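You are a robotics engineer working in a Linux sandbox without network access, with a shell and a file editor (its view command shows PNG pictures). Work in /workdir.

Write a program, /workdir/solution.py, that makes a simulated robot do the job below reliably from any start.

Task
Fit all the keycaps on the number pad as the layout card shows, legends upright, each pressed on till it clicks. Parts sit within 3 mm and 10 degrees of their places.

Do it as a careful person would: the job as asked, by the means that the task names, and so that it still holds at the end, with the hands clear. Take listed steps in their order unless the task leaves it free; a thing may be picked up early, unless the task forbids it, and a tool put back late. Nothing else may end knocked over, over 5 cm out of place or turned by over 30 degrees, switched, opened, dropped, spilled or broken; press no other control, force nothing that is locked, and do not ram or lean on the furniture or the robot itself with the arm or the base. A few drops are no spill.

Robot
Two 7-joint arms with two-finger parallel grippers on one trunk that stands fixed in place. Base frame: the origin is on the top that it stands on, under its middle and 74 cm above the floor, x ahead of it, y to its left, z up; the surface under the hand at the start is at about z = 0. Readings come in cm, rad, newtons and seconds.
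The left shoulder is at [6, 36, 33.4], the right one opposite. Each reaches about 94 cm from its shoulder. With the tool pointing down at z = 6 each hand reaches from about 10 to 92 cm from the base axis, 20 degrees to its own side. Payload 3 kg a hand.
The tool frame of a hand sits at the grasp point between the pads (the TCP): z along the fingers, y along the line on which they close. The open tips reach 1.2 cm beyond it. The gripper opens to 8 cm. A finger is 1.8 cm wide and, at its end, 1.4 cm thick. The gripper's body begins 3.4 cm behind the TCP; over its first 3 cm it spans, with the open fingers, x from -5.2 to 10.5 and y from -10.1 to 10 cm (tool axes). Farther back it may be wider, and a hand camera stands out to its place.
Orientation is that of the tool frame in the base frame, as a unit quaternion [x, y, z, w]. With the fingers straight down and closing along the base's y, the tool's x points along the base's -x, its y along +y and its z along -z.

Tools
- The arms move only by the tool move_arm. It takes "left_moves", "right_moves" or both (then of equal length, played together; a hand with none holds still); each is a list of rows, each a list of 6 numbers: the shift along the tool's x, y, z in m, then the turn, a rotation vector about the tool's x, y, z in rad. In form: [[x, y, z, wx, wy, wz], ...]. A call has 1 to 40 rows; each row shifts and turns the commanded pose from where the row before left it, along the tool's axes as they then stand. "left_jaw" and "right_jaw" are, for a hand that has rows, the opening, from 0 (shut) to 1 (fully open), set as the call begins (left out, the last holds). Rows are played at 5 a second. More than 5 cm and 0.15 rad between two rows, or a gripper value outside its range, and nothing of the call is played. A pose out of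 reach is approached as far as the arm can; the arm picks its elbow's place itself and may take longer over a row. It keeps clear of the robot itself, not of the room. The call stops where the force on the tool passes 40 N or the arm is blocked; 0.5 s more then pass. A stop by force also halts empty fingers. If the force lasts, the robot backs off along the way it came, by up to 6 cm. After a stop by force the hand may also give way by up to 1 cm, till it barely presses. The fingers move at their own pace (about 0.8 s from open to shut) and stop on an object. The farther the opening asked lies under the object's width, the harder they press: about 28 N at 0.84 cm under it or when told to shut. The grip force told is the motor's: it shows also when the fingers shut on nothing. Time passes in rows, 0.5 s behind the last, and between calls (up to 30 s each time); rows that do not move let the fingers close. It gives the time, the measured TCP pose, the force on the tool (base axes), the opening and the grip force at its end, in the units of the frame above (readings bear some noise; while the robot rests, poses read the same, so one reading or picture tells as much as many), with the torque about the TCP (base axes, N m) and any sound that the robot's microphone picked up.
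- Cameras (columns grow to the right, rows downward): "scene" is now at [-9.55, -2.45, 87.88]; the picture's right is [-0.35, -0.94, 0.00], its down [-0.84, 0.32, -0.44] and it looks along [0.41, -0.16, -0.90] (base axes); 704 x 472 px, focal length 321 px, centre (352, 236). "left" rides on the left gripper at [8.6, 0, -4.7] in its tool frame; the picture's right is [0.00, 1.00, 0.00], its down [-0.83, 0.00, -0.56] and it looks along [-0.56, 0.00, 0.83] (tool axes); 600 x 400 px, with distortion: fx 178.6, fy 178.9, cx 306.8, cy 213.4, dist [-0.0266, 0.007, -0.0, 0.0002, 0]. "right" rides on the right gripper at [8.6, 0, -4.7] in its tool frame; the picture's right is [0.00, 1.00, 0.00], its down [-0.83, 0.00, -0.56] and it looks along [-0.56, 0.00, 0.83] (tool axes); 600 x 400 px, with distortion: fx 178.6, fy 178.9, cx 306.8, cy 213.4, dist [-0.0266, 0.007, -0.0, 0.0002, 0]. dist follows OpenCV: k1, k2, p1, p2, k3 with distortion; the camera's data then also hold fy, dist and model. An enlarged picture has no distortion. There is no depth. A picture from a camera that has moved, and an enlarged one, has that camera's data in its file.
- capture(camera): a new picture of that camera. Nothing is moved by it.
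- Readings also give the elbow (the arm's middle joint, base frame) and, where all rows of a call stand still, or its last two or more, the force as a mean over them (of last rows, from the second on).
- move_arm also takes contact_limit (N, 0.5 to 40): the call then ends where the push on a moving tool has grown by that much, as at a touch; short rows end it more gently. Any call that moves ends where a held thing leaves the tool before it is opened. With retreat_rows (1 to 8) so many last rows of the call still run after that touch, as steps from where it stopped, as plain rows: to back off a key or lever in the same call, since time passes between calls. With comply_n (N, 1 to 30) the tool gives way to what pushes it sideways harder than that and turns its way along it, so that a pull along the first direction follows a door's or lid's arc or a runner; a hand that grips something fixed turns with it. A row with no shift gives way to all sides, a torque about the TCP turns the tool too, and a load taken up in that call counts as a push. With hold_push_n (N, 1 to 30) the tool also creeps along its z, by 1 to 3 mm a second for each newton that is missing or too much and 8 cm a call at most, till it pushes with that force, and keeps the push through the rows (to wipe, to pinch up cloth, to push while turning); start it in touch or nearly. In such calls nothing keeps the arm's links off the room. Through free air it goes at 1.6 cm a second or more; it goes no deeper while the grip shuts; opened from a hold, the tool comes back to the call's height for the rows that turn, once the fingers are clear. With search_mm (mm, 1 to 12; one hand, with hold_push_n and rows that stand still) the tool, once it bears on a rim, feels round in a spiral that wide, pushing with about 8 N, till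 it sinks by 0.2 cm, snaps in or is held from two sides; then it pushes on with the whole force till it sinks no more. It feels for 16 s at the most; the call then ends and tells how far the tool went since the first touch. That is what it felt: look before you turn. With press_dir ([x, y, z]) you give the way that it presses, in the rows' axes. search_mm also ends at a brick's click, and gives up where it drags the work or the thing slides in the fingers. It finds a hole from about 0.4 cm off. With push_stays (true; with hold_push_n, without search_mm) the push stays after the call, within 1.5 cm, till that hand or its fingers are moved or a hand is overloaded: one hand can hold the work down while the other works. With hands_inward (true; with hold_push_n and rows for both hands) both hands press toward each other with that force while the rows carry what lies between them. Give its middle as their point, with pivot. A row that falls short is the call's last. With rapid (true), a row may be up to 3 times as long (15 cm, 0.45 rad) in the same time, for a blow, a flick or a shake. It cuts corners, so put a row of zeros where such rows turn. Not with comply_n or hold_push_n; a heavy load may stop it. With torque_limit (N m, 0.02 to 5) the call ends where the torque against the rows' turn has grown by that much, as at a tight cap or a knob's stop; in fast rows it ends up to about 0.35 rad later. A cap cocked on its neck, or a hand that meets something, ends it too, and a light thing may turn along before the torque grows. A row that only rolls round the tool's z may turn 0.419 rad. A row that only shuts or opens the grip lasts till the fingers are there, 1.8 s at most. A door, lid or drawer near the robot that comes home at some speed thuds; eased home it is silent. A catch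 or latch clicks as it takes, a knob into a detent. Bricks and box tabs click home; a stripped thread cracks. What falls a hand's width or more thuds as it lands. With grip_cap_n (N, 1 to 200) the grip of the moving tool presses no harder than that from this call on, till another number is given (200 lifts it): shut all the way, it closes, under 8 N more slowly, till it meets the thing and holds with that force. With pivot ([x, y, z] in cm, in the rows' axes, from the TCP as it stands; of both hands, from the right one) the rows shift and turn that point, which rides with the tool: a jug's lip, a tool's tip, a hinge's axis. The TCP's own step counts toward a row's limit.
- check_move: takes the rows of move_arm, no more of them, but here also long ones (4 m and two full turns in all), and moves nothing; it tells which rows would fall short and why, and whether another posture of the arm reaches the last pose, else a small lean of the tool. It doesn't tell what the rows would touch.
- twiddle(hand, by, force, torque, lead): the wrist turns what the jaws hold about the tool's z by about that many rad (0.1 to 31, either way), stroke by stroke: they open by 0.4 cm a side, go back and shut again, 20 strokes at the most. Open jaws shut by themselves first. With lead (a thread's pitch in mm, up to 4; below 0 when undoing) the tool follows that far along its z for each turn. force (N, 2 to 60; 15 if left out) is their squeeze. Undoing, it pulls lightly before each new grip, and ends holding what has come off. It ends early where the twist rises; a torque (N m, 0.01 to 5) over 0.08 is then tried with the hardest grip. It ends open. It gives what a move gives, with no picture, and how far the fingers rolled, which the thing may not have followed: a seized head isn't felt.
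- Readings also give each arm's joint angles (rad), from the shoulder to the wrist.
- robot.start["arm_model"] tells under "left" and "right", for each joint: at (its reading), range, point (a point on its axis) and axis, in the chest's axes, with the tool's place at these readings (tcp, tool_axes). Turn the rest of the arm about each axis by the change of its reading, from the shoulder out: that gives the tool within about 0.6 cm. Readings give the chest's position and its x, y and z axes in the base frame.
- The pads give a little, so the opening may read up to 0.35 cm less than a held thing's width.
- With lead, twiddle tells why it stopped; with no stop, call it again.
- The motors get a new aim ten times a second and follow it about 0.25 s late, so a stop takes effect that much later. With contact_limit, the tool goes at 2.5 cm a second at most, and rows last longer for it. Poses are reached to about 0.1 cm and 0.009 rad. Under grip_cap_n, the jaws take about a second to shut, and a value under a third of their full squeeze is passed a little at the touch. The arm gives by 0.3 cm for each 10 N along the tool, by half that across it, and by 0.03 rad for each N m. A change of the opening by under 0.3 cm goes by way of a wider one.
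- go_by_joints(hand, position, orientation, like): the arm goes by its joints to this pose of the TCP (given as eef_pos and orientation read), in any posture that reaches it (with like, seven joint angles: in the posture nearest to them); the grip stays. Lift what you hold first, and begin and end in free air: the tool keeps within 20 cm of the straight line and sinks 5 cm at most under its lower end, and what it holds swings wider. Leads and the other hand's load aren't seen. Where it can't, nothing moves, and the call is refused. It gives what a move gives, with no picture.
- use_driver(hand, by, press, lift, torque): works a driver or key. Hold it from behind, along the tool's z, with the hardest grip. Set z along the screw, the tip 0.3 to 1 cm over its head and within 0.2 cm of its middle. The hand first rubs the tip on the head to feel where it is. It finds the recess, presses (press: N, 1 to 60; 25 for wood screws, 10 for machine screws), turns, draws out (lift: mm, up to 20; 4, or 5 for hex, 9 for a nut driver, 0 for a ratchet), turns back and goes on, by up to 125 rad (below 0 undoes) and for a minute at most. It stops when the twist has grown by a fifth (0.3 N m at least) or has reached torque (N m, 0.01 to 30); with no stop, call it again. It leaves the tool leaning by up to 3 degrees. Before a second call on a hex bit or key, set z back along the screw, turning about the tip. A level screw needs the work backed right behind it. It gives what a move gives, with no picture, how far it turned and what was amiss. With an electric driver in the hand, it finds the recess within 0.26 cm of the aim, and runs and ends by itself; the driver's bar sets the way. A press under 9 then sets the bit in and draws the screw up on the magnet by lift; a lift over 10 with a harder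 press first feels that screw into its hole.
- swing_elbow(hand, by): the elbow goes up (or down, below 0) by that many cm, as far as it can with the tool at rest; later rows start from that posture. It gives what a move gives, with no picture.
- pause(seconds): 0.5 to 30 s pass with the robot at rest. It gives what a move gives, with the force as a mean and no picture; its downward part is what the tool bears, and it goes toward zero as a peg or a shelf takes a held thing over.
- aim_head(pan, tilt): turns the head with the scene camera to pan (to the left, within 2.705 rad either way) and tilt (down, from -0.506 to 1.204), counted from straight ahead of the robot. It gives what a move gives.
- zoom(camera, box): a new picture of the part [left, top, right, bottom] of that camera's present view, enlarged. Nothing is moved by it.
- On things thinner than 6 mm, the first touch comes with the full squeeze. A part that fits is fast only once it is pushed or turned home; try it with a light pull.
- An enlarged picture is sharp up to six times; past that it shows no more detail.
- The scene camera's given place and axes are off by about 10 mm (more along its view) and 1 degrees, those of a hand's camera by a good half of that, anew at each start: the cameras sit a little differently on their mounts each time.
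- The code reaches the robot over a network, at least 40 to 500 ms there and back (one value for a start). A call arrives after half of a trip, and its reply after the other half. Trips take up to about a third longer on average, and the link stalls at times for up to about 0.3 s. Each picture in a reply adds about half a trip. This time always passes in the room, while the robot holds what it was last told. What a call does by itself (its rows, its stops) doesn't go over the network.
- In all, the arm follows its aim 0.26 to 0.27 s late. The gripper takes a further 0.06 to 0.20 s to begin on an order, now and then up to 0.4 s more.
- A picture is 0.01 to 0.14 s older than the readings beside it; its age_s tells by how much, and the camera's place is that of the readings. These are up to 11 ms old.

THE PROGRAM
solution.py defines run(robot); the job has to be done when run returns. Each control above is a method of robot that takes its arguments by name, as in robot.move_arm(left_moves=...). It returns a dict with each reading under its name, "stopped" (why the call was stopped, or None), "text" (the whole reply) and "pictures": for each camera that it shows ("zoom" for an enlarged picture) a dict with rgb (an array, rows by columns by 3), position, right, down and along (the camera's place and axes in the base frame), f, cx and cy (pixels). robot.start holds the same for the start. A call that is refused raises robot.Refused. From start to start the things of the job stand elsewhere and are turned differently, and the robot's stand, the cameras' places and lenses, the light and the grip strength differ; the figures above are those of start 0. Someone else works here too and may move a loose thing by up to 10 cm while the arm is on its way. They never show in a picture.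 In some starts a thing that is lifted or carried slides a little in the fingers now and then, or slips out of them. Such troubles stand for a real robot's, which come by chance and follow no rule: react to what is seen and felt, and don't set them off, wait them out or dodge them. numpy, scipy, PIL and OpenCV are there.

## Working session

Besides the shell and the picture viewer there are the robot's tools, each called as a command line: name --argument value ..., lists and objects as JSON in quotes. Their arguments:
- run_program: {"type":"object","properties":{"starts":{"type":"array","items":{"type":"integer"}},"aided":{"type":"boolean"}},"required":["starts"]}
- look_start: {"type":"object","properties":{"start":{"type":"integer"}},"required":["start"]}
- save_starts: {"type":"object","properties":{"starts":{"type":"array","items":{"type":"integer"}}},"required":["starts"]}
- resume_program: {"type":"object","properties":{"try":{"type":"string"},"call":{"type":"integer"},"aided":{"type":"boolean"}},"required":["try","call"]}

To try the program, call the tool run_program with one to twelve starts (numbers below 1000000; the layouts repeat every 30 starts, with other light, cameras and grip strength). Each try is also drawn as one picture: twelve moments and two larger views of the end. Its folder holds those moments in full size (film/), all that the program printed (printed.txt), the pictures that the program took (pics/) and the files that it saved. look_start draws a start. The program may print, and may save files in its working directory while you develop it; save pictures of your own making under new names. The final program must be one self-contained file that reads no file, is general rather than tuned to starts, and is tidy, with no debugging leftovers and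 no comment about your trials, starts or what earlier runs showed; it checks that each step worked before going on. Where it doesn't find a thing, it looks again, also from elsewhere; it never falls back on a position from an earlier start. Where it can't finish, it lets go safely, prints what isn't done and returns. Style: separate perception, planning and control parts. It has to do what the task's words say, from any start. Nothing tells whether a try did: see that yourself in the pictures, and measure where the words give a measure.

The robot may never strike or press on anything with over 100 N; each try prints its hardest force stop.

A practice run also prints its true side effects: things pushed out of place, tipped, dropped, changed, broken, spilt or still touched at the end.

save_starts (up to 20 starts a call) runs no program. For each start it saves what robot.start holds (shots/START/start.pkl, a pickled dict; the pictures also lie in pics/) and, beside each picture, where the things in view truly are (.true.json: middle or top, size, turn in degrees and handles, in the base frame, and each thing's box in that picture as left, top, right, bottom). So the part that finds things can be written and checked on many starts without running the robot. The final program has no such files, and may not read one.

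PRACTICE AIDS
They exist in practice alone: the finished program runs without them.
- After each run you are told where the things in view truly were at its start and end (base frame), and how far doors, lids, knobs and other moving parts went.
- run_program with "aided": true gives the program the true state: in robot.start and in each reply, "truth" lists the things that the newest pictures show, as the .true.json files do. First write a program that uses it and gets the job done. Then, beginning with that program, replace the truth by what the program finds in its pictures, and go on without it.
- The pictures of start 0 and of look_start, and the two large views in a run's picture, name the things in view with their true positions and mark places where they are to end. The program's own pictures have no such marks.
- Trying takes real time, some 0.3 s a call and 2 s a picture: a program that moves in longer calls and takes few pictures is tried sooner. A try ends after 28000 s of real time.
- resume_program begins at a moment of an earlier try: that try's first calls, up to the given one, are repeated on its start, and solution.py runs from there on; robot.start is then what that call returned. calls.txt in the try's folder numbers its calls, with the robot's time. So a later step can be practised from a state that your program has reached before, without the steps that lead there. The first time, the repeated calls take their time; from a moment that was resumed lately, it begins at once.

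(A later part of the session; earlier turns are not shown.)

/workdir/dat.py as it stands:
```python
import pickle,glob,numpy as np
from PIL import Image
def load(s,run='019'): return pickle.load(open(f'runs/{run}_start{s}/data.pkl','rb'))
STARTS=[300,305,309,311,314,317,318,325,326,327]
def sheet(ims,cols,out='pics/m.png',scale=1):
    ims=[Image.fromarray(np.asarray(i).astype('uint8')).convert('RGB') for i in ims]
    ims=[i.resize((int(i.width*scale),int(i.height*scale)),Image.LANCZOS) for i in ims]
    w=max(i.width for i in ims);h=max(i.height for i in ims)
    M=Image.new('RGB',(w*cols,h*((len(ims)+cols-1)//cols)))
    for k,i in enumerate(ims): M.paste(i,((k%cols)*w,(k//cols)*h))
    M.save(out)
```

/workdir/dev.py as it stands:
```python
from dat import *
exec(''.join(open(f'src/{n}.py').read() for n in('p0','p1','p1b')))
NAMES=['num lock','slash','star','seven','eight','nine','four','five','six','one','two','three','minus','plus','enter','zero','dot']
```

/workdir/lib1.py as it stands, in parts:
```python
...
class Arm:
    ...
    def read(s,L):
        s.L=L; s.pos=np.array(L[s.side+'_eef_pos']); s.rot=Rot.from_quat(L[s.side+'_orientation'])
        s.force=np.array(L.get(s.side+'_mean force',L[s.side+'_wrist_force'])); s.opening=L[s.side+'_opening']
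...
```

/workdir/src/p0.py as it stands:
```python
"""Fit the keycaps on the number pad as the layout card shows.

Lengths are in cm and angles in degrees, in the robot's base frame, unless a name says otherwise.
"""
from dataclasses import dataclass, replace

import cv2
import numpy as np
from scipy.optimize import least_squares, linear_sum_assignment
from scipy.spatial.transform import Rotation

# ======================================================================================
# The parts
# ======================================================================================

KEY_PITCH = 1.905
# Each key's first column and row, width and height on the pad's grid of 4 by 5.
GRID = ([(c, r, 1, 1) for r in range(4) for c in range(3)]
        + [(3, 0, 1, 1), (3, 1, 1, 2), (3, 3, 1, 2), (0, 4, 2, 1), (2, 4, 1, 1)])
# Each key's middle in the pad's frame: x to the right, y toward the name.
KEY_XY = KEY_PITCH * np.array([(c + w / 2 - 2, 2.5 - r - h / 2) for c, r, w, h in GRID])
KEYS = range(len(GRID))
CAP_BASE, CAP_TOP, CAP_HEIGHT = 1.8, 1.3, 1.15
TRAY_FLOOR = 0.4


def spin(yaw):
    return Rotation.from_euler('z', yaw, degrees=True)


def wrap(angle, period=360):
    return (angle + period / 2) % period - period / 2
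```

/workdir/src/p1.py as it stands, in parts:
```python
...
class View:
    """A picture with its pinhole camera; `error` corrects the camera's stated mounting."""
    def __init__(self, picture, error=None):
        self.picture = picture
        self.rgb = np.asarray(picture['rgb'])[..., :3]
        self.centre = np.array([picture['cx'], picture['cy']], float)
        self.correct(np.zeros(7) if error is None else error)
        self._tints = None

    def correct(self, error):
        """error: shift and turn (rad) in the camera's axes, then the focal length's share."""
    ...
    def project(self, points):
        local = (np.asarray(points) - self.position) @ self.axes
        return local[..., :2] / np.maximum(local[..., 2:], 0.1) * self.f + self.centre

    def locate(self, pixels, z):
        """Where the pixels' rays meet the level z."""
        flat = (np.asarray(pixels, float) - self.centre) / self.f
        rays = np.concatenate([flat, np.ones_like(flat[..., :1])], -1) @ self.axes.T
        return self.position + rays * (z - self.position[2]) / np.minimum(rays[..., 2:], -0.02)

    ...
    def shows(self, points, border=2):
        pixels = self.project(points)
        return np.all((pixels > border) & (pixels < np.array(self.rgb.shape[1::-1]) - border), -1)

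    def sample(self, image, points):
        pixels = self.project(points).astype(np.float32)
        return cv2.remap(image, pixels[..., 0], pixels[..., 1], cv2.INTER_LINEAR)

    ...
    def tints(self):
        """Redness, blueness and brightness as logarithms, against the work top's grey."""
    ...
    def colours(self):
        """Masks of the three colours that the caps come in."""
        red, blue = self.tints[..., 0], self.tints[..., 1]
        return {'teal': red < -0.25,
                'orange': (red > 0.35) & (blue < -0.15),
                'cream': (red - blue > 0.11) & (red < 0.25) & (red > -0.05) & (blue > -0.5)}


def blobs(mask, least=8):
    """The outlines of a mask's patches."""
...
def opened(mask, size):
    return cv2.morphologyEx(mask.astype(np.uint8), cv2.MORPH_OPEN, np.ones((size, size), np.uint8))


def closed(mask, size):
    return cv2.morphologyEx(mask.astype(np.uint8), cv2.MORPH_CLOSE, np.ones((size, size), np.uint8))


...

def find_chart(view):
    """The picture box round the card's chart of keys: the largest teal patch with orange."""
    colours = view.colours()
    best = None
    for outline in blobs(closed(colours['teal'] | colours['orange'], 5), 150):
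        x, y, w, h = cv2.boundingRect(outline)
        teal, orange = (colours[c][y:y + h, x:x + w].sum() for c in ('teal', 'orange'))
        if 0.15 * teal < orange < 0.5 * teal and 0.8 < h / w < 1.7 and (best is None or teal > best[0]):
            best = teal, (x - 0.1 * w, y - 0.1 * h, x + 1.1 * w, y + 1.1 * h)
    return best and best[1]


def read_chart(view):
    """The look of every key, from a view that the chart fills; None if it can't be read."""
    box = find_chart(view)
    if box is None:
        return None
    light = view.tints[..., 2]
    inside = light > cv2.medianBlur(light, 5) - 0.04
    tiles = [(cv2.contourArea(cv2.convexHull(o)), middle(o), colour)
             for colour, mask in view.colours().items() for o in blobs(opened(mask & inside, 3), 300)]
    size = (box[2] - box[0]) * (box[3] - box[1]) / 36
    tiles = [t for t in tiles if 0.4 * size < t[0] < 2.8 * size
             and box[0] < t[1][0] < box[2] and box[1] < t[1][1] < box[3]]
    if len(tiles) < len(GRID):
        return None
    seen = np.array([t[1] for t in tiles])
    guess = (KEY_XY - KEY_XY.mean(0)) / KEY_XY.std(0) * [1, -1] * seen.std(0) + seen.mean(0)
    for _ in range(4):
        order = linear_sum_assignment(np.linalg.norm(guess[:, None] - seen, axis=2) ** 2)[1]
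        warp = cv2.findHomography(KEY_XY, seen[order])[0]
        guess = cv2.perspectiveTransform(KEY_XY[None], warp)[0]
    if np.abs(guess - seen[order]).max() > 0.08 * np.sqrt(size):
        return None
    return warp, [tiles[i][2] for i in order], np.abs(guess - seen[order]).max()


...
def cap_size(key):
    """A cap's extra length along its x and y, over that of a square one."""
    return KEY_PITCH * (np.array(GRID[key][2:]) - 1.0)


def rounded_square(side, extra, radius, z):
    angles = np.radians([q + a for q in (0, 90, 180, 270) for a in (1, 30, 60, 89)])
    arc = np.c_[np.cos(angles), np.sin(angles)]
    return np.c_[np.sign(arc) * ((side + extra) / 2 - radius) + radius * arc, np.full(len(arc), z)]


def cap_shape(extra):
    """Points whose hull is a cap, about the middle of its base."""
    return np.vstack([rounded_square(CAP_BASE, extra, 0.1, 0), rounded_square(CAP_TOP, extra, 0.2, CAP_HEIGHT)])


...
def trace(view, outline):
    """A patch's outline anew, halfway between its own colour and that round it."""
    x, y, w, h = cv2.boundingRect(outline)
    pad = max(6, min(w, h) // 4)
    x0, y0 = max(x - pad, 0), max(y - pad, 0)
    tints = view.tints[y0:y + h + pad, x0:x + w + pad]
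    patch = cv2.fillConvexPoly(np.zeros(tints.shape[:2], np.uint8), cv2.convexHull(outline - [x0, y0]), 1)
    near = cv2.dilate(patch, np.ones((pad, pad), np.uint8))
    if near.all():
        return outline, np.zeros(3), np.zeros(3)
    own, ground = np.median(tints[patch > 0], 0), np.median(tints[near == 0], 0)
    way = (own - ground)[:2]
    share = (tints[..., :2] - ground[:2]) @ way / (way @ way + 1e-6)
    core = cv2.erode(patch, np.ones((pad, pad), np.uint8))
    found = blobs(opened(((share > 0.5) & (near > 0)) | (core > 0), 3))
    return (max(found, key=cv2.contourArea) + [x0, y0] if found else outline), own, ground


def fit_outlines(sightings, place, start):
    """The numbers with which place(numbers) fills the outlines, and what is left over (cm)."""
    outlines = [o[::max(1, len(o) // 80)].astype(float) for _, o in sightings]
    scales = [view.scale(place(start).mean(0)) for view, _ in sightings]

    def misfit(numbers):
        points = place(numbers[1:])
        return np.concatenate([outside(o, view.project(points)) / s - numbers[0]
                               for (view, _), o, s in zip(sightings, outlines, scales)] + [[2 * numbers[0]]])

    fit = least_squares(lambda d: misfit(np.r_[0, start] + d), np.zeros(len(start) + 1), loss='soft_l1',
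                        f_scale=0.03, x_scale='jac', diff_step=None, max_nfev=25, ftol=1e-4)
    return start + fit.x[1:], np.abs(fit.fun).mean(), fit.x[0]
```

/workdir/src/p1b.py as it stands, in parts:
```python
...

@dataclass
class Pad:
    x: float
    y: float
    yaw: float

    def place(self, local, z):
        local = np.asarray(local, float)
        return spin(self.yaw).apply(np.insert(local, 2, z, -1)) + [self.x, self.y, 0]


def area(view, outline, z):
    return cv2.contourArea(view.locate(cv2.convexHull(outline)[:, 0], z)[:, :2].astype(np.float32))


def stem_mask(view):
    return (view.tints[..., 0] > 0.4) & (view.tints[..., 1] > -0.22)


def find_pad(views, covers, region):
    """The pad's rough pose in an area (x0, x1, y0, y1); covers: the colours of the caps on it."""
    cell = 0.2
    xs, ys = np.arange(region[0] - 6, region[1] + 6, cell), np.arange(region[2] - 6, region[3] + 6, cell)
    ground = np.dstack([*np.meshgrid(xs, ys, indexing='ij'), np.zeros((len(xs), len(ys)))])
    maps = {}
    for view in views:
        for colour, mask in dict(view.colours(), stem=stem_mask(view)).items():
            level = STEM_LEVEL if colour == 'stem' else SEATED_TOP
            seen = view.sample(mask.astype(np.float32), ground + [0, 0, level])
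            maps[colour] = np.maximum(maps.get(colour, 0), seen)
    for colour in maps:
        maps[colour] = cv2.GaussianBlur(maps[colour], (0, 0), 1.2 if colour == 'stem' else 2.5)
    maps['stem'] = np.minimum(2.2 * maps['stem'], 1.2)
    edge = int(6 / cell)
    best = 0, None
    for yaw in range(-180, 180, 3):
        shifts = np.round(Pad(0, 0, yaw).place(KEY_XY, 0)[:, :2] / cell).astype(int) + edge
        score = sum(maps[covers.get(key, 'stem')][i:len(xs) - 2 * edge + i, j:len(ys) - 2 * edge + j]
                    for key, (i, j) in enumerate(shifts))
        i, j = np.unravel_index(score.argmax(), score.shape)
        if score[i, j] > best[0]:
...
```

View /workdir/pics/m.png

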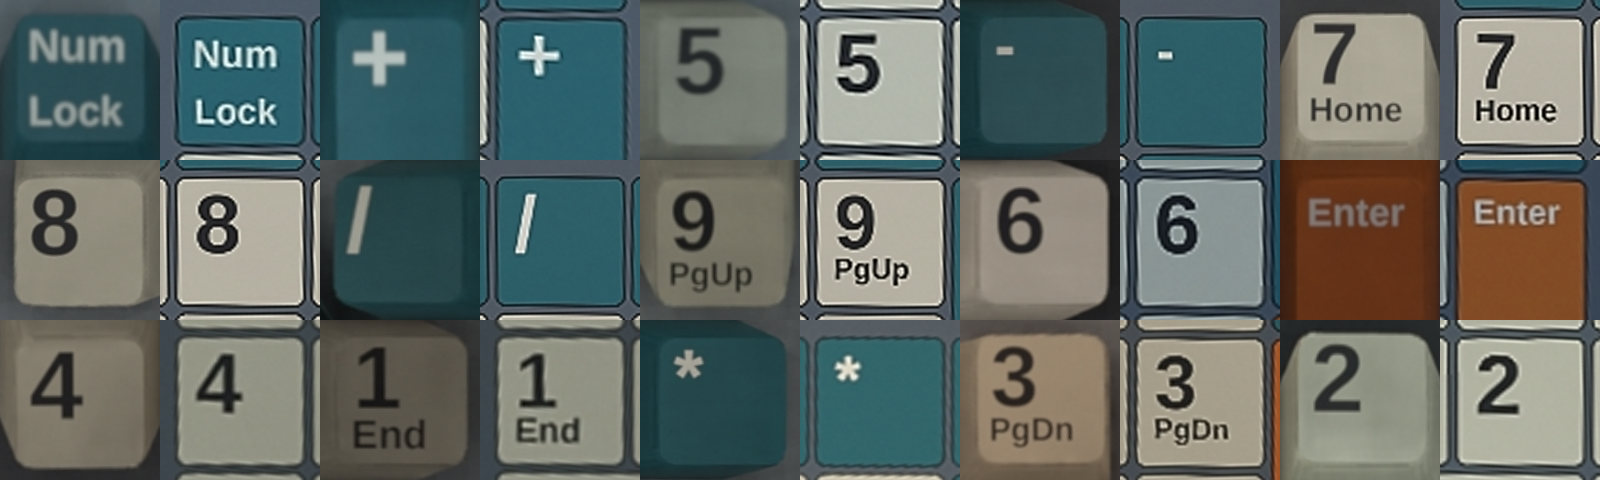

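```bash
cd /workdir; cat > v10.py <<'E'
from dev import *
from scipy.optimize import minimize
OB=pickle.load(open('ob.pkl','rb')); C={}
for s in STARTS:
    D,T=load(s); cv=View(D[13][2]); C[s]=cv.rgb.mean(2).astype('f4'),read_chart(cv)[0]
R={}
for pic,pos,axes,k,z,q,s in OB:
    v=View(pic); v.position,v.axes=pos,axes; g=v.rgb.mean(2).astype('f4'); ex=cap_size(k)
    u=np.arange(-.56,.561,.02); X0,Y0=np.meshgrid(u,-u)
    X=X0-ex[0]/2; Y=Y0+ex[1]/2
    P=spin(q[2]).apply(np.stack([X,Y,0*X+1.15],-1).reshape(-1,3)).reshape(*X.shape,3)+[q[0],q[1],z]; a=v.sample(g,P)
    def f(p):
        uv=cv2.perspectiveTransform(np.dstack([(X0-p[2])*p[0]-ex[0]/2,(Y0-p[3])*p[1]+ex[1]/2])+KEY_XY[k],C[s][1]).astype('f4')
        return -np.corrcoef(cv2.remap(C[s][0],uv[...,0],uv[...,1],cv2.INTER_LINEAR).ravel(),a.ravel())[0,1]
    x0=np.array([1.24,1.24,0,0]); r=minimize(f,x0,method='Nelder-Mead',options=dict(initial_simplex=np.vstack([x0,x0+np.eye(4)*.04]),xatol=.002,fatol=.001))
    d=spin(-q[2]).apply(pos-[q[0],q[1],z+1.15]); R.setdefault(k,[]).append([*r.x,-r.fun,*(d[:2]/d[2])])
for k in sorted(R): print(NAMES[k],len(R[k]),np.mean(R[k],0)[:5].round(3),np.std(R[k],0)[:5].round(3))
A=np.vstack([R[k] for k in R if k not in(1,2,12,13,14)])
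for i in(0,1): print(np.polyfit(A[:,5+i],A[:,2+i],1))
E
python3 v10.py
```

```text
num lock 5 [1.227 1.24  0.005 0.006 0.951] [0.006 0.007 0.007 0.012 0.01 ]
slash 7 [1.204 1.236 0.022 0.014 0.991] [0.042 0.014 0.016 0.009 0.004]
star 5 [1.255 1.232 0.005 0.018 0.986] [0.003 0.006 0.009 0.006 0.002]
seven 7 [1.242 1.231 0.004 0.019 0.966] [0.005 0.006 0.007 0.005 0.006]
eight 8 [1.242 1.223 0.007 0.015 0.985] [0.011 0.008 0.01  0.008 0.004]
nine 3 [ 1.255e+00  1.236e+00 -1.000e-03  2.300e-02  9.600e-01] [0.003 0.004 0.009 0.006 0.008]
four 1 [ 1.25   1.244  0.002 -0.019  0.979] [0. 0. 0. 0. 0.]
five 6 [1.248 1.217 0.009 0.002 0.98 ] [0.018 0.002 0.013 0.009 0.007]
six 1 [1.257 1.23  0.032 0.016 0.984] [0. 0. 0. 0. 0.]
one 4 [1.249 1.231 0.008 0.006 0.97 ] [0.004 0.005 0.002 0.003 0.005]
two 1 [1.245 1.232 0.019 0.023 0.985] [0. 0. 0. 0. 0.]
three 1 [1.258 1.239 0.007 0.026 0.973] [0. 0. 0. 0. 0.]
minus 2 [1.22  1.273 0.007 0.027 0.964] [0.026 0.035 0.024 0.003 0.013]
plus 4 [ 1.089  1.044  0.076 -0.081  0.985] [0.027 0.026 0.01  0.018 0.008]
enter 3 [ 1.252  1.262  0.    -0.011  0.97 ] [0.003 0.009 0.006 0.006 0.009]
[-0.01263176  0.0072049 ]
[-0.01478448  0.00970575]
```

```bash
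cd /workdir; python3 - <<'E'
s=open('src/p0.py').read()
s=s.replace("CAP_BASE, CAP_TOP, CAP_HEIGHT = 1.8, 1.3, 1.15","CAP_BASE, CAP_TOP, CAP_HEIGHT = 1.8, 1.33, 1.14")
open('src/p0.py','w').write(s)
s=open('src/p1.py').read()
s=s.replace("""    return warp, [tiles[i][2] for i in order], np.abs(guess - seen[order]).max()
""","""    grey = cv2.GaussianBlur(view.rgb.mean(2).astype(np.float32), (0, 0), 0.8)
    legends = []
    for key in KEYS:
        face = face_grid(key, 0)[..., :2]
        corner = cap_size(key) / 2 * [-1, 1]
        pixels = cv2.perspectiveTransform(KEY_XY[key] + corner + TILE_SCALE * (face - corner), warp)
        pixels = pixels.astype(np.float32)
        print_ = cv2.remap(grey, pixels[..., 0], pixels[..., 1], cv2.INTER_LINEAR)
        if key in KEYS and cap_size(key).any():
            print_ = print_
        legends.append(Legend(tiles[order[key]][2], print_))
    return legends
""")
s=s.replace("""def find_chart(view):""","""TILE_SCALE = 1.24  # a cm of a cap's top, measured on the card's tiles at the pad's own size
FACE_CELL = 0.03


@dataclass
class Legend:
    colour: str
    face: np.ndarray


def face_grid(key, margin):
    \"\"\"Points on the printed part of a cap's top (a long cap's first square), as a picture.\"\"\"
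    reach = np.arange(-19 - margin, 20 + margin) * FACE_CELL
    x, y = np.meshgrid(reach, -reach)
    extra = cap_size(key)
    return np.dstack([x - extra[0] / 2, y + extra[1] / 2, np.full_like(x, CAP_HEIGHT)])


def find_chart(view):""")
s=s.replace("""        print_ = cv2.remap(grey, pixels[..., 0], pixels[..., 1], cv2.INTER_LINEAR)
        if key in KEYS and cap_size(key).any():
            print_ = print_
        legends.append(Legend(tiles[order[key]][2], print_))
""","""        legends.append(Legend(tiles[order[key]][2], cv2.remap(grey, pixels, None, cv2.INTER_LINEAR)))
""")
s=s.replace("share > 0.5) & (near > 0))","share > 0.5) & (near > 0) & (tints[..., 2] > own[2] - 0.9))")
s+='''
@dataclass
class Cap:
    """A cap's pose: the middle of its base, and its turn from lying upright along the base axes."""
    key: int
    position: np.ndarray
    turn: Rotation

    @property
    def yaw(self):
        x = self.turn.apply([1, 0, 0])
        return np.degrees(np.arctan2(x[1], x[0]))

    def place(self, points):
        return self.turn.apply(points.reshape(-1, 3)).reshape(points.shape) + self.position


def read_legend(view, cap, legend, margin=4):
    """How well the cap's top bears the legend (up to 1), and how far off (x, y of the cap) it sits."""
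    face = view.sample(view.grey, cap.place(face_grid(cap.key, margin)))
    scores = cv2.matchTemplate(face, legend.face, cv2.TM_CCOEFF_NORMED)
    row, column = np.unravel_index(scores.argmax(), scores.shape)
    return scores.max(), np.array([column - margin, margin - row]) * FACE_CELL


def cap_outlines(view, colour):
    """Outlines of the patches of that colour that are as large as a cap."""
    scale = view.scale(view.locate(np.array(view.rgb.shape[1::-1]) / 2, 0.6))
    mask = opened(closed(view.colours()[colour], 3), max(3, int(0.2 * scale)))
    return [trace(view, o) for o in blobs(mask, 0.4 * scale ** 2)
            if 1.2 < area(view, o, 0.6) < 14 and view.shows(view.locate(o, 0.6), 1).all()]


def fit_upright(sightings, key, level=None):
    """An upright cap of that key's size fitted to outlines; its legend may face any way."""
    view, outline = sightings[0]
    guess = 0.2 if level is None else level
    flat = view.locate(outline, guess + 0.45)[:, :2].astype(np.float32)
    centre, sides, angle = cv2.minAreaRect(flat)
    extra = cap_size(key)
    if (sides[0] > sides[1]) != (extra[0] > extra[1]):
        angle += 90
    shape = cap_shape(extra)

    def pose(numbers):
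        return Cap(key, np.r_[numbers[:2], guess if level is not None else numbers[3]], spin(numbers[2]))

    fits = [fit_outlines(sightings, lambda n: pose(n).place(shape),
                         np.r_[centre, angle + off, [guess] if level is None else []])
            for off in ((0,) if extra.any() else (0, 45))]
    numbers, misfit, _ = min(fits, key=lambda fit: fit[1])
    return pose(numbers), misfit


def best_reading(views, cap, key, legends):
    """The fitted cap taken for that key: its score and its pose with the legend's way up."""
    same = np.array_equal(cap_size(key), cap_size(cap.key))
    quarters = range(4) if not cap_size(key).any() else (0, 2) if same else (1, 3)
    trials = [Cap(key, cap.position, spin(cap.yaw + 90 * q)) for q in quarters]
    scores = [np.mean([read_legend(view, trial, legends[key])[0] for view in views]) for trial in trials]
    return max(scores), trials[int(np.argmax(scores))]


def find_caps(views, legends, keys):
    """The upright caps of those keys that the views show, by key."""
    spots = []
    for view in views:
        for colour in {legends[key].colour for key in keys}:
            for outline in cap_outlines(view, colour):
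                long = area(view, outline, 0.6) > 5.8
                alike = [k for k in KEYS if legends[k].colour == colour and cap_size(k).any() == long]
                if not alike:
                    continue
                cap, misfit = fit_upright([(view, outline)], alike[0], 0.2)
                if misfit < 0.08:
                    spots.append((misfit, cap.position, {k: best_reading([view], cap, k, legends) for k in alike}))
    return spots
'''
s=s.replace("""    if near.all():
        return outline, np.zeros(3), np.zeros(3)""","""    if near.all():
        return outline""").replace("return (max(found, key=cv2.contourArea) + [x0, y0] if found else outline), own, ground","return max(found, key=cv2.contourArea) + [x0, y0] if found else outline")
s=s.replace("""        self._tints = None

""","""        self.grey = cv2.GaussianBlur(self.rgb.mean(2).astype(np.float32), (0, 0), 0.7)
        self._tints = None

""").replace("""    grey = cv2.GaussianBlur(view.rgb.mean(2).astype(np.float32), (0, 0), 0.8)
""","").replace("cv2.remap(grey, pixels, None","cv2.remap(view.grey, pixels, None")
s=s.replace("rounded_square(CAP_BASE, extra, 0.1, 0)","rounded_square(CAP_BASE, extra, 0.11, 0)")
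open('src/p1.py','w').write(s)
E
cat > v11.py <<'E'
from dev import *
import time
for s in STARTS:
    D,T=load(s); t0=time.time(); L=read_chart(View(D[13][2]))
    sp=find_caps([View(d[2]) for d in D[1:13]],L,KEYS); print(s,len(sp),round(time.time()-t0,1))
    tr={NAMES.index(n[:-7]):t for n,t in T.items() if 'keycap' in n}; got=set(); o=[]
    for m,p,r in sp:
        ks=sorted(r,key=lambda k:-r[k][0]); k=ks[0]; sc,c=r[k]; t=tr.get(k)
        ok=t and np.linalg.norm(c.position[:2]-t['centre'][:2])<4 and abs(wrap(c.yaw-t['yaw']))<8
        if ok: got.add(k); o.append((sc,sc-(r[ks[1]][0] if len(ks)>1 else 0),m,abs(wrap(c.yaw-t['yaw']))))
        else: print('   ?',NAMES[k],round(sc,2),round(m,3),p.round(1),round(c.yaw),t and (t['centre'],t['yaw']))
    o=np.array(o); print('   min',o.min(0).round(2),'max',o.max(0).round(3),'missing',[(NAMES[k],tr[k]['centre']) for k in tr if k not in got],len(tr))
E
python3 v11.py
```

```text
300 36 5.6
   ? slash 0.37 0.031 [26.9 31.9  0.2] -89 ([41.2, -10.5, 0.6], 34.0)
   ? slash 0.36 0.025 [30.5 32.   0.2] -89 ([41.2, -10.5, 0.6], 34.0)
   ? slash 0.41 0.028 [26.9 31.9  0.2] -88 ([41.2, -10.5, 0.6], 34.0)
   ? slash 0.36 0.029 [30.5 32.   0.2] -180 ([41.2, -10.5, 0.6], 34.0)
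   ? dot 0.9 0.015 [41.1 -6.2  0.2] 20 None
   ? zero -0.13 0.065 [44.4 35.1  0.2] -99 ([23.6, -22.2, 1.0], -87.0)
   ? dot 0.89 0.016 [41.1 -6.2  0.2] 21 None
   ? dot 0.91 0.015 [41.1 -6.2  0.2] 21 None
   min [0.84 0.07 0.01 0.04] max [0.983 0.959 0.059 1.42 ] missing [] 16
305 20 4.0
   ? dot 0.89 0.013 [27.2  3.7  0.2] -105 None
   ? zero 0.95 0.012 [24.4 -8.   0.2] -87 None
   min [0.85 0.07 0.01 0.03] max [0.978 0.912 0.062 0.857] missing [] 15
309 31 5.3
   ? eight 0.6 0.038 [28.4 36.9  0.2] 91 ([36.5, -14.1, 1.0], -136.0)
   ? four 0.6 0.03 [32.  40.4  0.2] 90 ([16.2, -11.6, 0.6], -63.0)
   ? dot 0.93 0.013 [19.1 10.7  0.2] 26 None
   ? zero 0.96 0.014 [ 25.9 -13.5   0.2] -87 None
   min [0.82 0.07 0.01 0.05] max [0.976 0.928 0.074 1.969] missing [] 15
311 23 3.6
   ? dot 0.92 0.013 [10.1 16.3  0.2] 102 None
   ? four 0.6 0.045 [31.4 43.3  0.2] 93 ([30.1, -14.1, 1.0], 20.0)
   min [0.89 0.03 0.01 0.04] max [0.962 0.946 0.056 1.014] missing [('num lock', [40.6, 31.2, 0.6])] 15
314 19 3.8
   ? dot 0.89 0.048 [30.5 37.1  0.2] 93 None
   ? zero 0.96 0.013 [22.8 -7.4  0.2] -87 None
   min [0.91 0.07 0.01 0.02] max [0.978 0.932 0.037 0.794] missing [('num lock', [18.2, 7.9, 0.6])] 15
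317 26 4.6
   ? dot 0.85 0.015 [32.8 37.4  0.2] -9 None
   ? zero 0.94 0.013 [22.7 -9.3  0.2] -86 None
   ? zero -0.11 0.074 [44.1 50.4  0.2] -101 None
   min [0.9  0.05 0.01 0.01] max [0.984 0.93  0.045 1.649] missing [('num lock', [17.8, 35.8, 0.6])] 15
318 23 3.7
   ? zero 0.95 0.012 [ 24.6 -13.6   0.2] -87 None
   min [0.89 0.07 0.01 0.01] max [0.969 0.93  0.079 1.839] missing [] 15
325 31 4.5
   ? slash 0.37 0.028 [26.5 42.5  0.2] -89 ([37.0, 21.3, 1.0], -139.0)
   ? slash 0.37 0.025 [30.2 42.6  0.2] -89 ([37.0, 21.3, 1.0], -139.0)
   ? dot 0.95 0.012 [19.1 11.   0.2] 113 None
   ? zero 0.97 0.016 [ 24.4 -17.2   0.2] -89 None
   ? zero -0.12 0.073 [44.6 45.8  0.2] -101 None
   ? star 0.85 0.03 [ 46.9 -25.2   0.2] -158 ([30.6, -0.7, 0.6], -120.0)
   min [0.57 0.01 0.01 0.15] max [0.978 0.927 0.064 1.384] missing [] 15
326 24 4.1
   ? dot 0.9 0.013 [13.9 -8.1  0.2] -13 None
   ? zero -0.12 0.077 [44.7 45.   0.2] -101 ([24.0, -14.1, 1.0], -86.0)
   min [0.87 0.04 0.01 0.09] max [0.961 0.959 0.073 1.531] missing [('six', [20.8, 37.9, 0.6])] 16
327 24 5.1
   ? slash 0.39 0.02 [25.9 33.4  0.2] -89 ([33.8, 8.2, 1.0], 79.0)
   ? slash 0.38 0.026 [29.5 33.4  0.2] -90 ([33.8, 8.2, 1.0], 79.0)
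   ? zero 0.95 0.013 [ 24.5 -23.9   0.2] -85 None
   ? zero -0.1 0.069 [43.4 36.5  0.2] -100 None
   ? four 0.34 0.079 [55.  53.6  0.2] 95 ([7.8, -24.9, 0.6], -94.0)
   ? dot 0.85 0.013 [41.3 10.9  0.2] -117 None
   min [0.85 0.07 0.01 0.  ] max [0.978 0.958 0.074 2.881] missing [] 15
```

```bash
cd /workdir; python3 - <<'E'
s=open('src/p1.py').read()
s=s.replace("""    mask = opened(closed(view.colours()[colour], 3), max(3, int(0.2 * scale)))
""","""    mask = closed(opened(view.colours()[colour], 2), max(3, int(0.2 * scale)))
    for patch in blobs(mask):
        if cv2.contourArea(patch) < 14 * scale ** 2:
            cv2.fillPoly(mask, [patch], 1)
    mask = opened(mask, max(3, int(0.3 * scale)))
""").replace("if misfit < 0.08","if misfit < 0.12")
open('src/p1.py','w').write(s)
s=open('v11.py').read()
s=s.replace("        else: print","        elif t and sc>.5: print")
s=s.replace("    o=np.array(o)","""        if sc>.5 and (sc<.8 or m>.045 or (len(ks)>1 and sc-r[ks[1]][0]<.05)):
            V=[View(d[2]) for d in D[1:13]]; v=[v for v in V if v.shows(p,25)][0]; u=v.project(p+[0,0,.5]).astype(int); im=cv2.resize(cv2.getRectSubPix(v.rgb,(100,100),tuple(map(float,u))),None,fx=2,fy=2,interpolation=cv2.INTER_CUBIC)
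            cv2.putText(im,f'{s} {NAMES[k]} {sc:.2f} {m:.3f}',(2,12),0,.4,(255,0,0)); cv2.putText(im,f'{NAMES[ks[1]]} {r[ks[1]][0]:.2f}' if len(ks)>1 else '',(2,190),0,.4,(255,0,0)); ims.append(im)
    o=np.array(o)""").replace("import time","import time;ims=[]")+"sheet(ims,8)\n"
open('v11.py','w').write(s)
E
python3 v11.py
```

```text
300 54 7.5
   ? eight 0.6 0.027 [26.8 35.4  0.2] 91 ([6.2, -6.5, 0.6], -139.0)
   ? eight 0.61 0.024 [26.9 28.4  0.2] 89 ([6.2, -6.5, 0.6], -139.0)
   ? four 0.58 0.029 [27.  25.   0.2] 91 ([42.6, -17.9, 0.6], -168.0)
   ? four 0.6 0.028 [30.3 38.9  0.2] 90 ([42.6, -17.9, 0.6], -168.0)
   ? four 0.6 0.026 [30.5 28.5  0.2] 89 ([42.6, -17.9, 0.6], -168.0)
   ? four 0.59 0.03 [30.6 25.   0.2] -3 ([42.6, -17.9, 0.6], -168.0)
   ? eight 0.61 0.022 [27.  28.5  0.2] 90 ([6.2, -6.5, 0.6], -139.0)
   ? four 0.57 0.027 [27.  25.   0.2] 90 ([42.6, -17.9, 0.6], -168.0)
   ? eight 0.55 0.024 [30.6 25.   0.2] 90 ([6.2, -6.5, 0.6], -139.0)
   min [0.83 0.07 0.01 0.09] max [0.983 0.961 0.086 1.42 ] missing [] 16
305 33 5.3
   ? eight 0.56 0.045 [30.5 42.2  0.2] 93 ([14.4, -19.6, 0.6], 68.0)
   min [0.85 0.07 0.01 0.01] max [0.978 0.906 0.069 0.751] missing [] 15
309 48 5.9
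   ? four 0.51 0.058 [40.9 41.2  0.2] 42 ([16.2, -11.6, 0.6], -63.0)
   ? four 0.51 0.055 [40.8 37.2  0.2] 35 ([16.2, -11.6, 0.6], -63.0)
   min [0.82 0.07 0.01 0.05] max [0.976 0.929 0.076 1.834] missing [] 15
311 46 5.8
   ? four 0.6 0.045 [31.3 43.3  0.2] 95 ([30.1, -14.1, 1.0], 20.0)
   ? four 0.52 0.063 [40.4 43.7  0.2] 43 ([30.1, -14.1, 1.0], 20.0)
   ? four 0.53 0.063 [40.3 47.7  0.2] 46 ([30.1, -14.1, 1.0], 20.0)
   ? four 0.58 0.066 [40.3 55.9  0.2] 50 ([30.1, -14.1, 1.0], 20.0)
   ? six 0.54 0.025 [27.   8.4  0.2] 0 ([21.2, 35.6, 0.6], 12.0)
   ? four 0.5 0.03 [26.9 12.4  0.2] 91 ([30.1, -14.1, 1.0], 20.0)
   ? four 0.5 0.028 [28.9  8.4  0.2] -1 ([30.1, -14.1, 1.0], 20.0)
   ? four 0.51 0.027 [30.9  8.4  0.2] 0 ([30.1, -14.1, 1.0], 20.0)
   ? four 0.52 0.061 [40.3 43.7  0.2] 38 ([30.1, -14.1, 1.0], 20.0)
   ? four 0.54 0.066 [40.3 47.8  0.2] 98 ([30.1, -14.1, 1.0], 20.0)
   ? four 0.56 0.066 [40.3 51.8  0.2] 45 ([30.1, -14.1, 1.0], 20.0)
   ? four 0.58 0.066 [40.3 55.9  0.2] 46 ([30.1, -14.1, 1.0], 20.0)
   min [0.85 0.03 0.01 0.  ] max [0.962 0.946 0.098 1.014] missing [] 15
314 37 4.7
   ? eight 0.57 0.028 [28.9 43.7  0.2] 90 ([4.2, 22.0, 0.6], 78.0)
   ? four 0.53 0.059 [37.8 48.   0.2] 44 ([30.2, -23.0, 0.6], -57.0)
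   ? four 0.56 0.065 [37.9 52.2  0.2] 93 ([30.2, -23.0, 0.6], -57.0)
   ? four 0.58 0.067 [37.8 56.3  0.2] 48 ([30.2, -23.0, 0.6], -57.0)
   ? four 0.53 0.061 [37.8 48.1  0.2] 100 ([30.2, -23.0, 0.6], -57.0)
   ? four 0.54 0.064 [37.8 52.2  0.2] 131 ([30.2, -23.0, 0.6], -57.0)
   min [0.91 0.07 0.01 0.01] max [0.978 0.933 0.043 0.794] missing [('num lock', [18.2, 7.9, 0.6])] 15
317 44 5.9
   ? four 0.62 0.101 [26.4 43.6  0.2] 32 ([31.8, -25.0, 0.6], 43.0)
   ? four 0.5 0.06 [38.7 40.6  0.2] 40 ([31.8, -25.0, 0.6], 43.0)
   ? four 0.5 0.062 [38.8 48.9  0.2] 96 ([31.8, -25.0, 0.6], 43.0)
   ? four 0.52 0.064 [38.8 52.9  0.2] 48 ([31.8, -25.0, 0.6], 43.0)
   ? four 0.51 0.059 [38.7 44.8  0.2] 108 ([31.8, -25.0, 0.6], 43.0)
   ? four 0.51 0.062 [38.7 48.8  0.2] 44 ([31.8, -25.0, 0.6], 43.0)
   ? four 0.5 0.065 [38.8 52.9  0.2] 47 ([31.8, -25.0, 0.6], 43.0)
   min [0.86 0.05 0.01 0.01] max [0.984 0.93  0.093 2.343] missing [] 15
318 40 5.4
   ? eight 0.6 0.024 [27.4 36.7  0.2] 89 ([37.5, 1.7, 0.6], -105.0)
   ? eight 0.59 0.026 [31.  36.7  0.2] 89 ([37.5, 1.7, 0.6], -105.0)
   min [0.89 0.07 0.01 0.01] max [0.969 0.93  0.081 1.791] missing [] 15
325 49 6.3
   ? eight 0.51 0.023 [11.4 -0.5  0.2] 1 ([35.6, -6.2, 0.6], 95.0)
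   ? eight 0.52 0.016 [13.4 -0.4  0.2] 2 ([35.6, -6.2, 0.6], 95.0)
   ? eight 0.51 0.02 [13.4  1.5  0.2] 1 ([35.6, -6.2, 0.6], 95.0)
   ? eight 0.51 0.015 [15.4 -0.4  0.2] 1 ([35.6, -6.2, 0.6], 95.0)
   ? eight 0.52 0.013 [15.3  1.6  0.2] 0 ([35.6, -6.2, 0.6], 95.0)
   ? eight 0.56 0.024 [17.3  1.6  0.2] 2 ([35.6, -6.2, 0.6], 95.0)
   ? eight 0.5 0.025 [11.4 -0.5  0.2] -1 ([35.6, -6.2, 0.6], 95.0)
   ? eight 0.52 0.016 [13.4 -0.4  0.2] 2 ([35.6, -6.2, 0.6], 95.0)
   ? eight 0.6 0.025 [26.5 35.2  0.2] 91 ([35.6, -6.2, 0.6], 95.0)
   ? four 0.58 0.042 [30.1 49.8  0.2] 92 ([24.6, -32.3, 0.6], -100.0)
   ? four 0.58 0.035 [30.1 46.2  0.2] 91 ([24.6, -32.3, 0.6], -100.0)
   ? eight 0.58 0.024 [30.3 35.3  0.2] 90 ([35.6, -6.2, 0.6], 95.0)
   ? eight 0.59 0.036 [30.2 38.9  0.2] 92 ([35.6, -6.2, 0.6], 95.0)
   ? four 0.54 0.06 [39.2 44.2  0.2] 101 ([24.6, -32.3, 0.6], -100.0)
   ? four 0.52 0.056 [39.2 40.   0.2] 37 ([24.6, -32.3, 0.6], -100.0)
   ? four 0.53 0.06 [39.2 44.1  0.2] 41 ([24.6, -32.3, 0.6], -100.0)
   ? star 0.85 0.029 [ 46.9 -25.2   0.2] -157 ([30.6, -0.7, 0.6], -120.0)
   min [0.57 0.01 0.01 0.02] max [0.978 0.925 0.087 1.378] missing [] 15
326 59 5.3
   ? eight 0.6 0.023 [27.  35.3  0.2] 90 ([28.2, -1.8, 0.6], -157.0)
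   ? four 0.58 0.026 [30.6 35.3  0.2] 90 ([32.9, 4.5, 0.6], 3.0)
   ? eight 0.59 0.027 [30.7 38.8  0.2] 89 ([28.2, -1.8, 0.6], -157.0)
   min [0.87 0.04 0.01 0.04] max [0.962 0.959 0.074 1.531] missing [('six', [20.8, 37.9, 0.6])] 16
327 53 7.1
   ? eight 0.58 0.025 [25.9 26.3  0.2] 88 ([16.9, 4.9, 0.6], -56.0)
   ? eight 0.59 0.029 [25.9 29.8  0.2] 90 ([16.9, 4.9, 0.6], -56.0)
   ? four 0.57 0.058 [29.2 40.2  0.2] 2 ([7.8, -24.9, 0.6], -94.0)
   ? four 0.56 0.053 [29.3 36.8  0.2] 95 ([7.8, -24.9, 0.6], -94.0)
   ? eight 0.59 0.027 [29.6 26.4  0.2] 89 ([16.9, 4.9, 0.6], -56.0)
   ? eight 0.57 0.027 [25.9 26.3  0.2] 88 ([16.9, 4.9, 0.6], -56.0)
   ? eight 0.58 0.022 [29.5 26.4  0.2] 90 ([16.9, 4.9, 0.6], -56.0)
   ? four 0.5 0.055 [38.3 26.8  0.2] 36 ([7.8, -24.9, 0.6], -94.0)
   min [0.69 0.07 0.01 0.06] max [0.978 0.953 0.094 4.227] missing [] 15
```

View /workdir/pics/m.png

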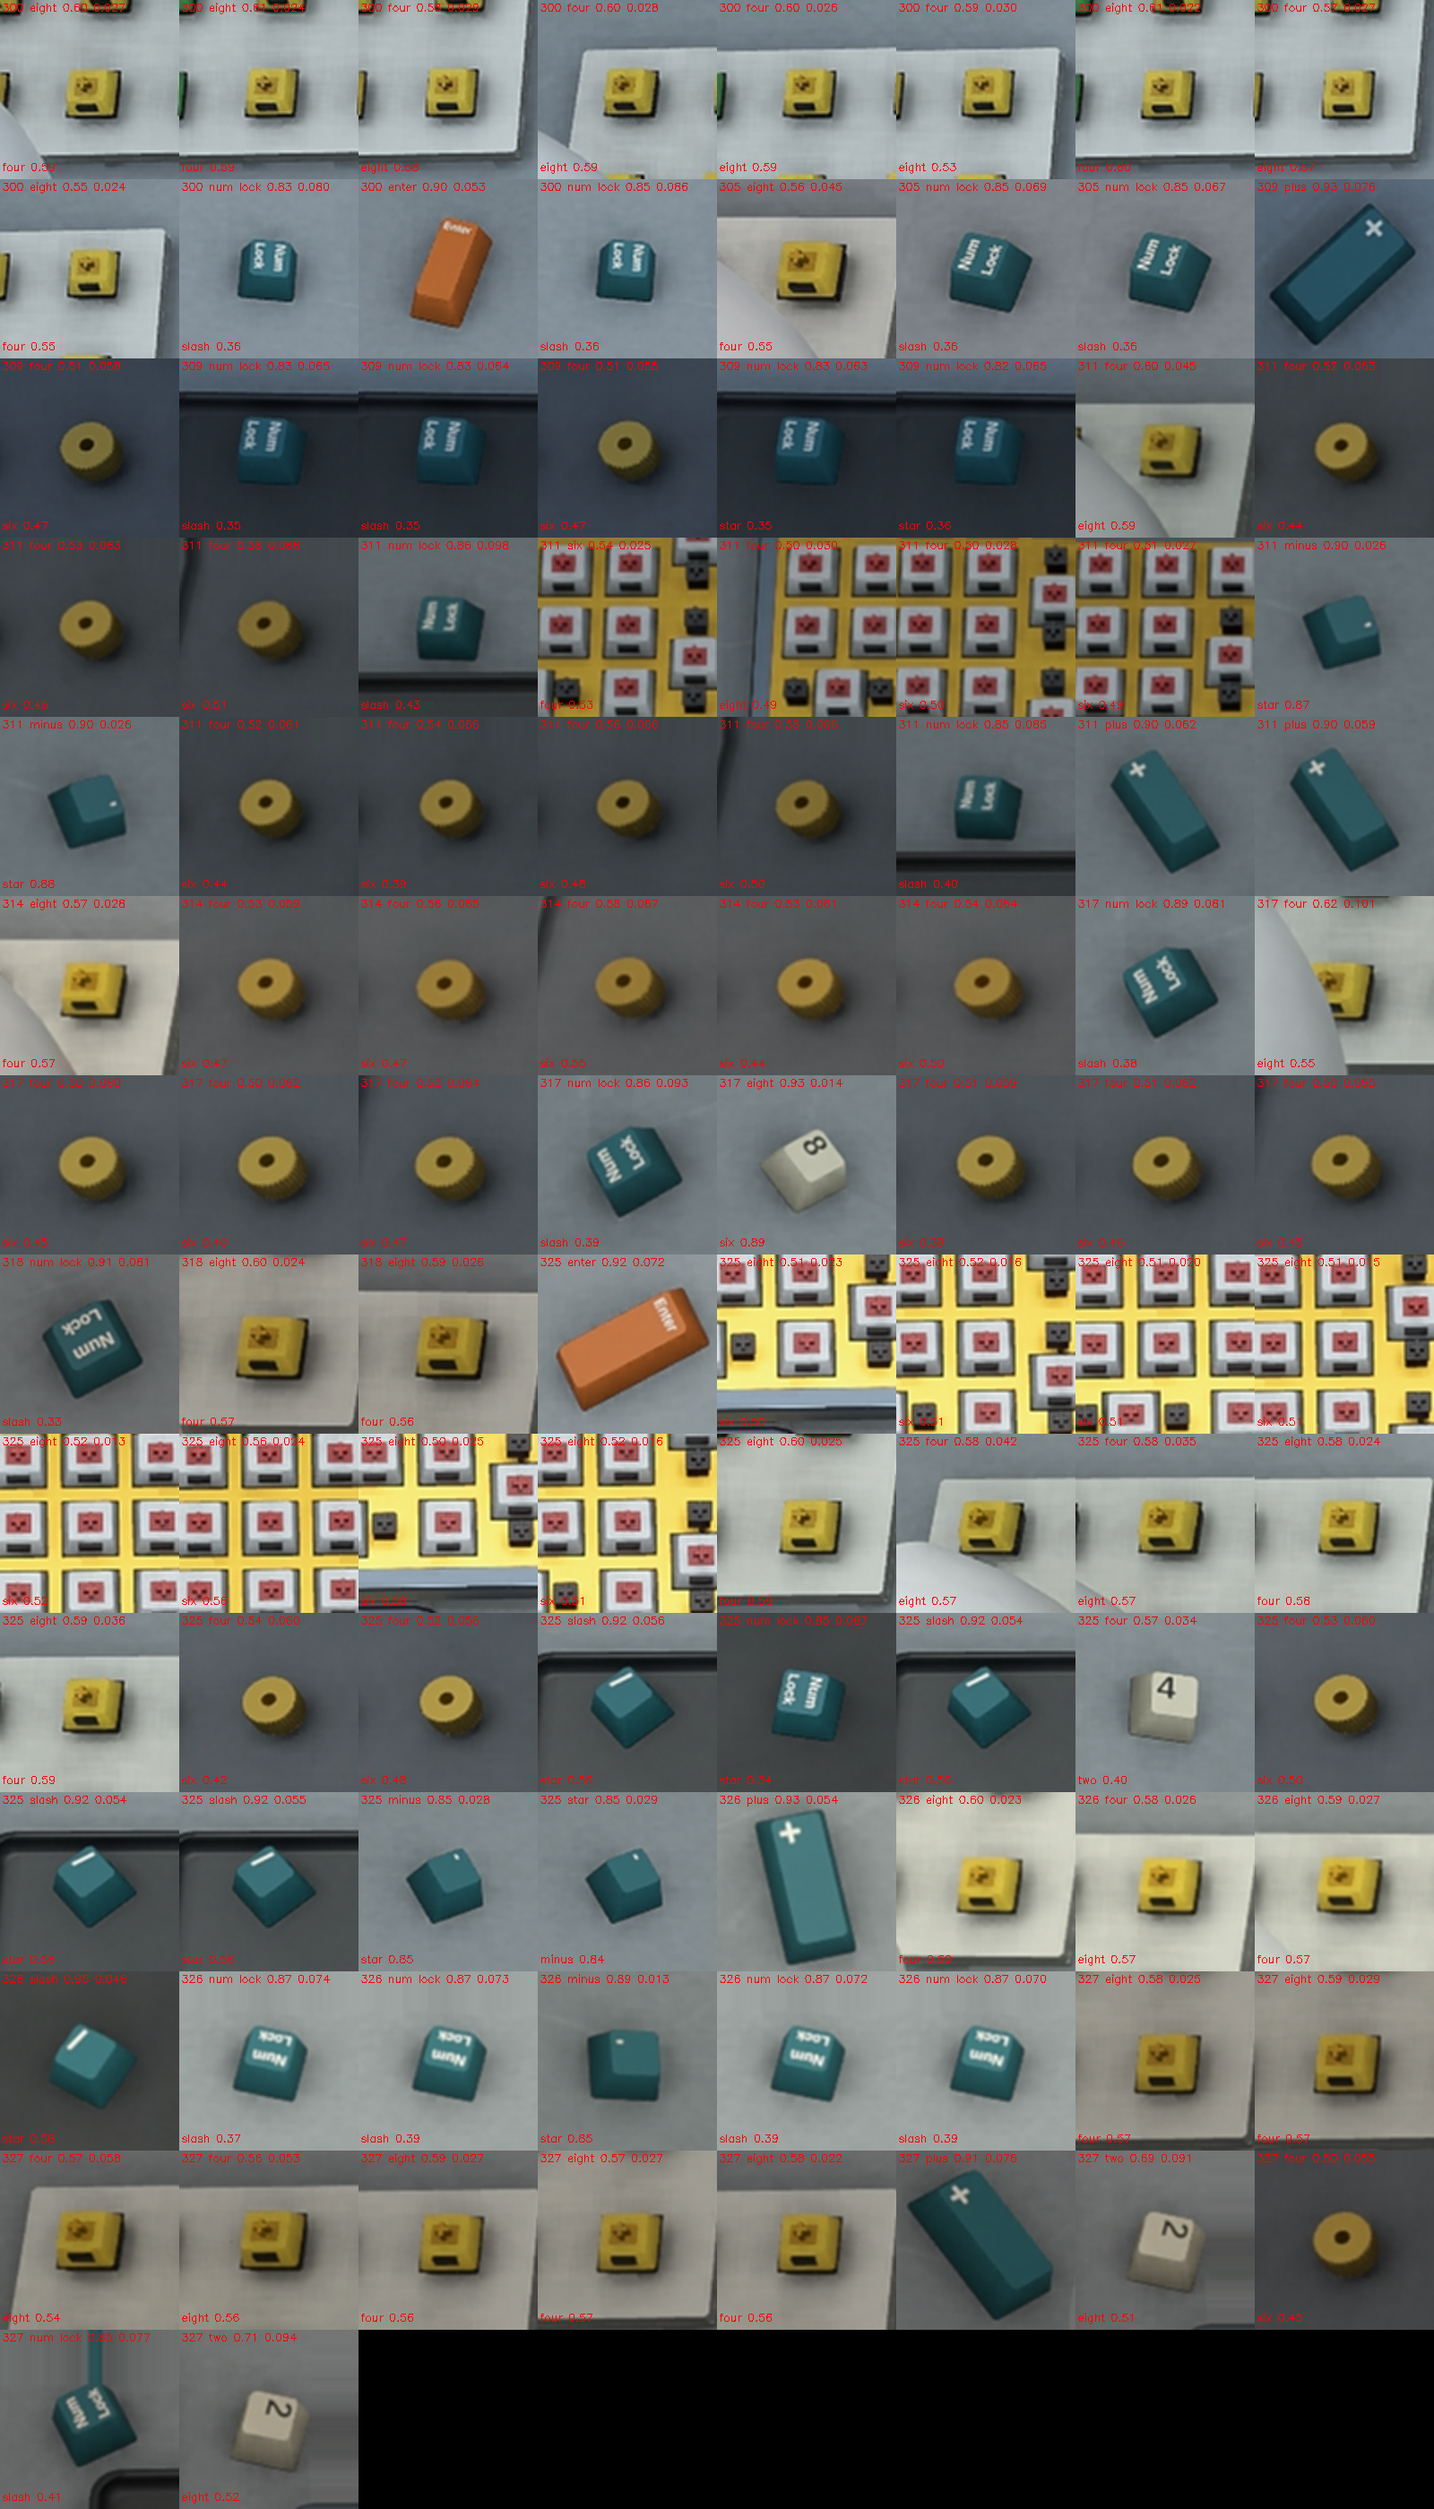

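```bash
cd /workdir; python3 - <<'E'
s=open('src/p1.py').read()
a=s.index('def cap_outlines'); b=s.index('def fit_upright')
s=s[:a]+'''def cap_outlines(view, colour):
    """Outlines of the patches of that colour that are as large as a cap."""
    scale = view.scale(view.locate(np.array(view.rgb.shape[1::-1]) / 2, 0.6))
    coloured = view.colours()[colour]
    mask = closed(opened(coloured, 2), max(3, int(0.3 * scale)))
    for patch in blobs(mask):
        if cv2.contourArea(patch) < 14 * scale ** 2:
            cv2.fillPoly(mask, [patch], 1)
    outlines = []
    for patch in blobs(opened(mask, max(3, int(0.3 * scale))), 0.4 * scale ** 2):
        if 1.2 < area(view, patch, 0.6) < 14 and view.shows(view.locate(patch, 0.6), 3).all():
            if coloured[cv2.fillPoly(np.zeros_like(mask), [patch], 1) > 0].mean() > 0.6:
                outlines.append(trace(view, patch))
    return outlines


'''+s[b:]
s=s.replace("loss='soft_l1',\n                        f_scale=0.03, x_scale='jac', diff_step=None, max_nfev=25, ftol=1e-4)","loss='cauchy',\n                        f_scale=0.04, x_scale='jac', max_nfev=30, ftol=1e-4)")
s=s.replace("np.abs(fit.fun).mean(), fit.x[0]","np.percentile(np.abs(fit.fun), 70), fit.x[0]")
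s=s.replace("""                if misfit < 0.12:
                    spots.append((misfit, cap.position, {k: best_reading([view], cap, k, legends) for k in alike}))
    return spots
""","""                if misfit < 0.12:
                    readings = {k: best_reading([view], cap, k, legends) for k in alike}
                    spots.append((max(r[0] for r in readings.values()), cap.position, readings, misfit))
    distinct = []
    for spot in sorted(spots, key=lambda spot: -spot[0]):
        if spot[0] > LEGIBLE and all(np.linalg.norm(spot[1] - other[1]) > 1.2 for other in distinct):
            distinct.append(spot)
    scores = np.array([[spot[2].get(k, [0])[0] for k in KEYS] for spot in distinct]).reshape(-1, len(KEYS))
    return {key: distinct[i][2][key] + (distinct[i][3],) for i, key in zip(*linear_sum_assignment(-scores))
            if key in keys and scores[i, key] > max(LEGIBLE, distinct[i][0] - 0.06)}
""").replace("FACE_CELL = 0.03\n","FACE_CELL = 0.03\nLEGIBLE = 0.7\n")
open('src/p1.py','w').write(s)
E
cat > v11.py <<'E'
from dev import *
import time
for s in STARTS:
    D,T=load(s); t0=time.time(); L=read_chart(View(D[13][2]))
    sp=find_caps([View(d[2]) for d in D[1:13]],L,KEYS)
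    tr={NAMES.index(n[:-7]):t for n,t in T.items() if 'keycap' in n}; o=[]
    for k,(sc,c,m) in sp.items():
        t=tr.get(k); o.append((sc,m,abs(wrap(c.yaw-t['yaw'])) if t else 0,np.linalg.norm(c.position[:2]-t['centre'][:2]) if t else 0))
    o=np.array(o); print(s,len(sp),round(time.time()-t0,1),'min',o.min(0).round(2),'max',o.max(0).round(3),'missing',[(NAMES[k],k in tr and tr[k]['centre']) for k in KEYS if k not in sp])
E
python3 v11.py
```

```text
300 17 4.4 min [0.86 0.02 0.   0.  ] max [0.983 0.082 1.417 2.014] missing []
305 17 2.8 min [0.85 0.01 0.   0.  ] max [0.978 0.022 0.757 0.707] missing []
309 17 3.0 min [0.84 0.01 0.   0.  ] max [0.976 0.035 0.926 1.536] missing []
311 16 2.7 min [0.86 0.02 0.   0.  ] max [0.962 0.027 1.008 1.594] missing [('three', False)]
314 17 2.7 min [0.89 0.01 0.   0.  ] max [0.978 0.106 0.744 2.452] missing []
317 17 3.0 min [0.85 0.01 0.   0.  ] max [0.984 0.04  1.935 3.874] missing []
318 16 3.6 min [0.9  0.01 0.   0.  ] max [0.969 0.023 1.75  0.483] missing [('dot', False)]
325 17 4.4 min [0.85 0.01 0.   0.  ] max [0.978 0.04  1.151 3.329] missing []
326 16 3.8 min [0.88 0.01 0.   0.  ] max [0.962 0.028 1.566 1.671] missing [('six', [20.8, 37.9, 0.6])]
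327 17 4.3 min [0.85 0.01 0.   0.  ] max [0.978 0.036 1.765 1.024] missing []
```

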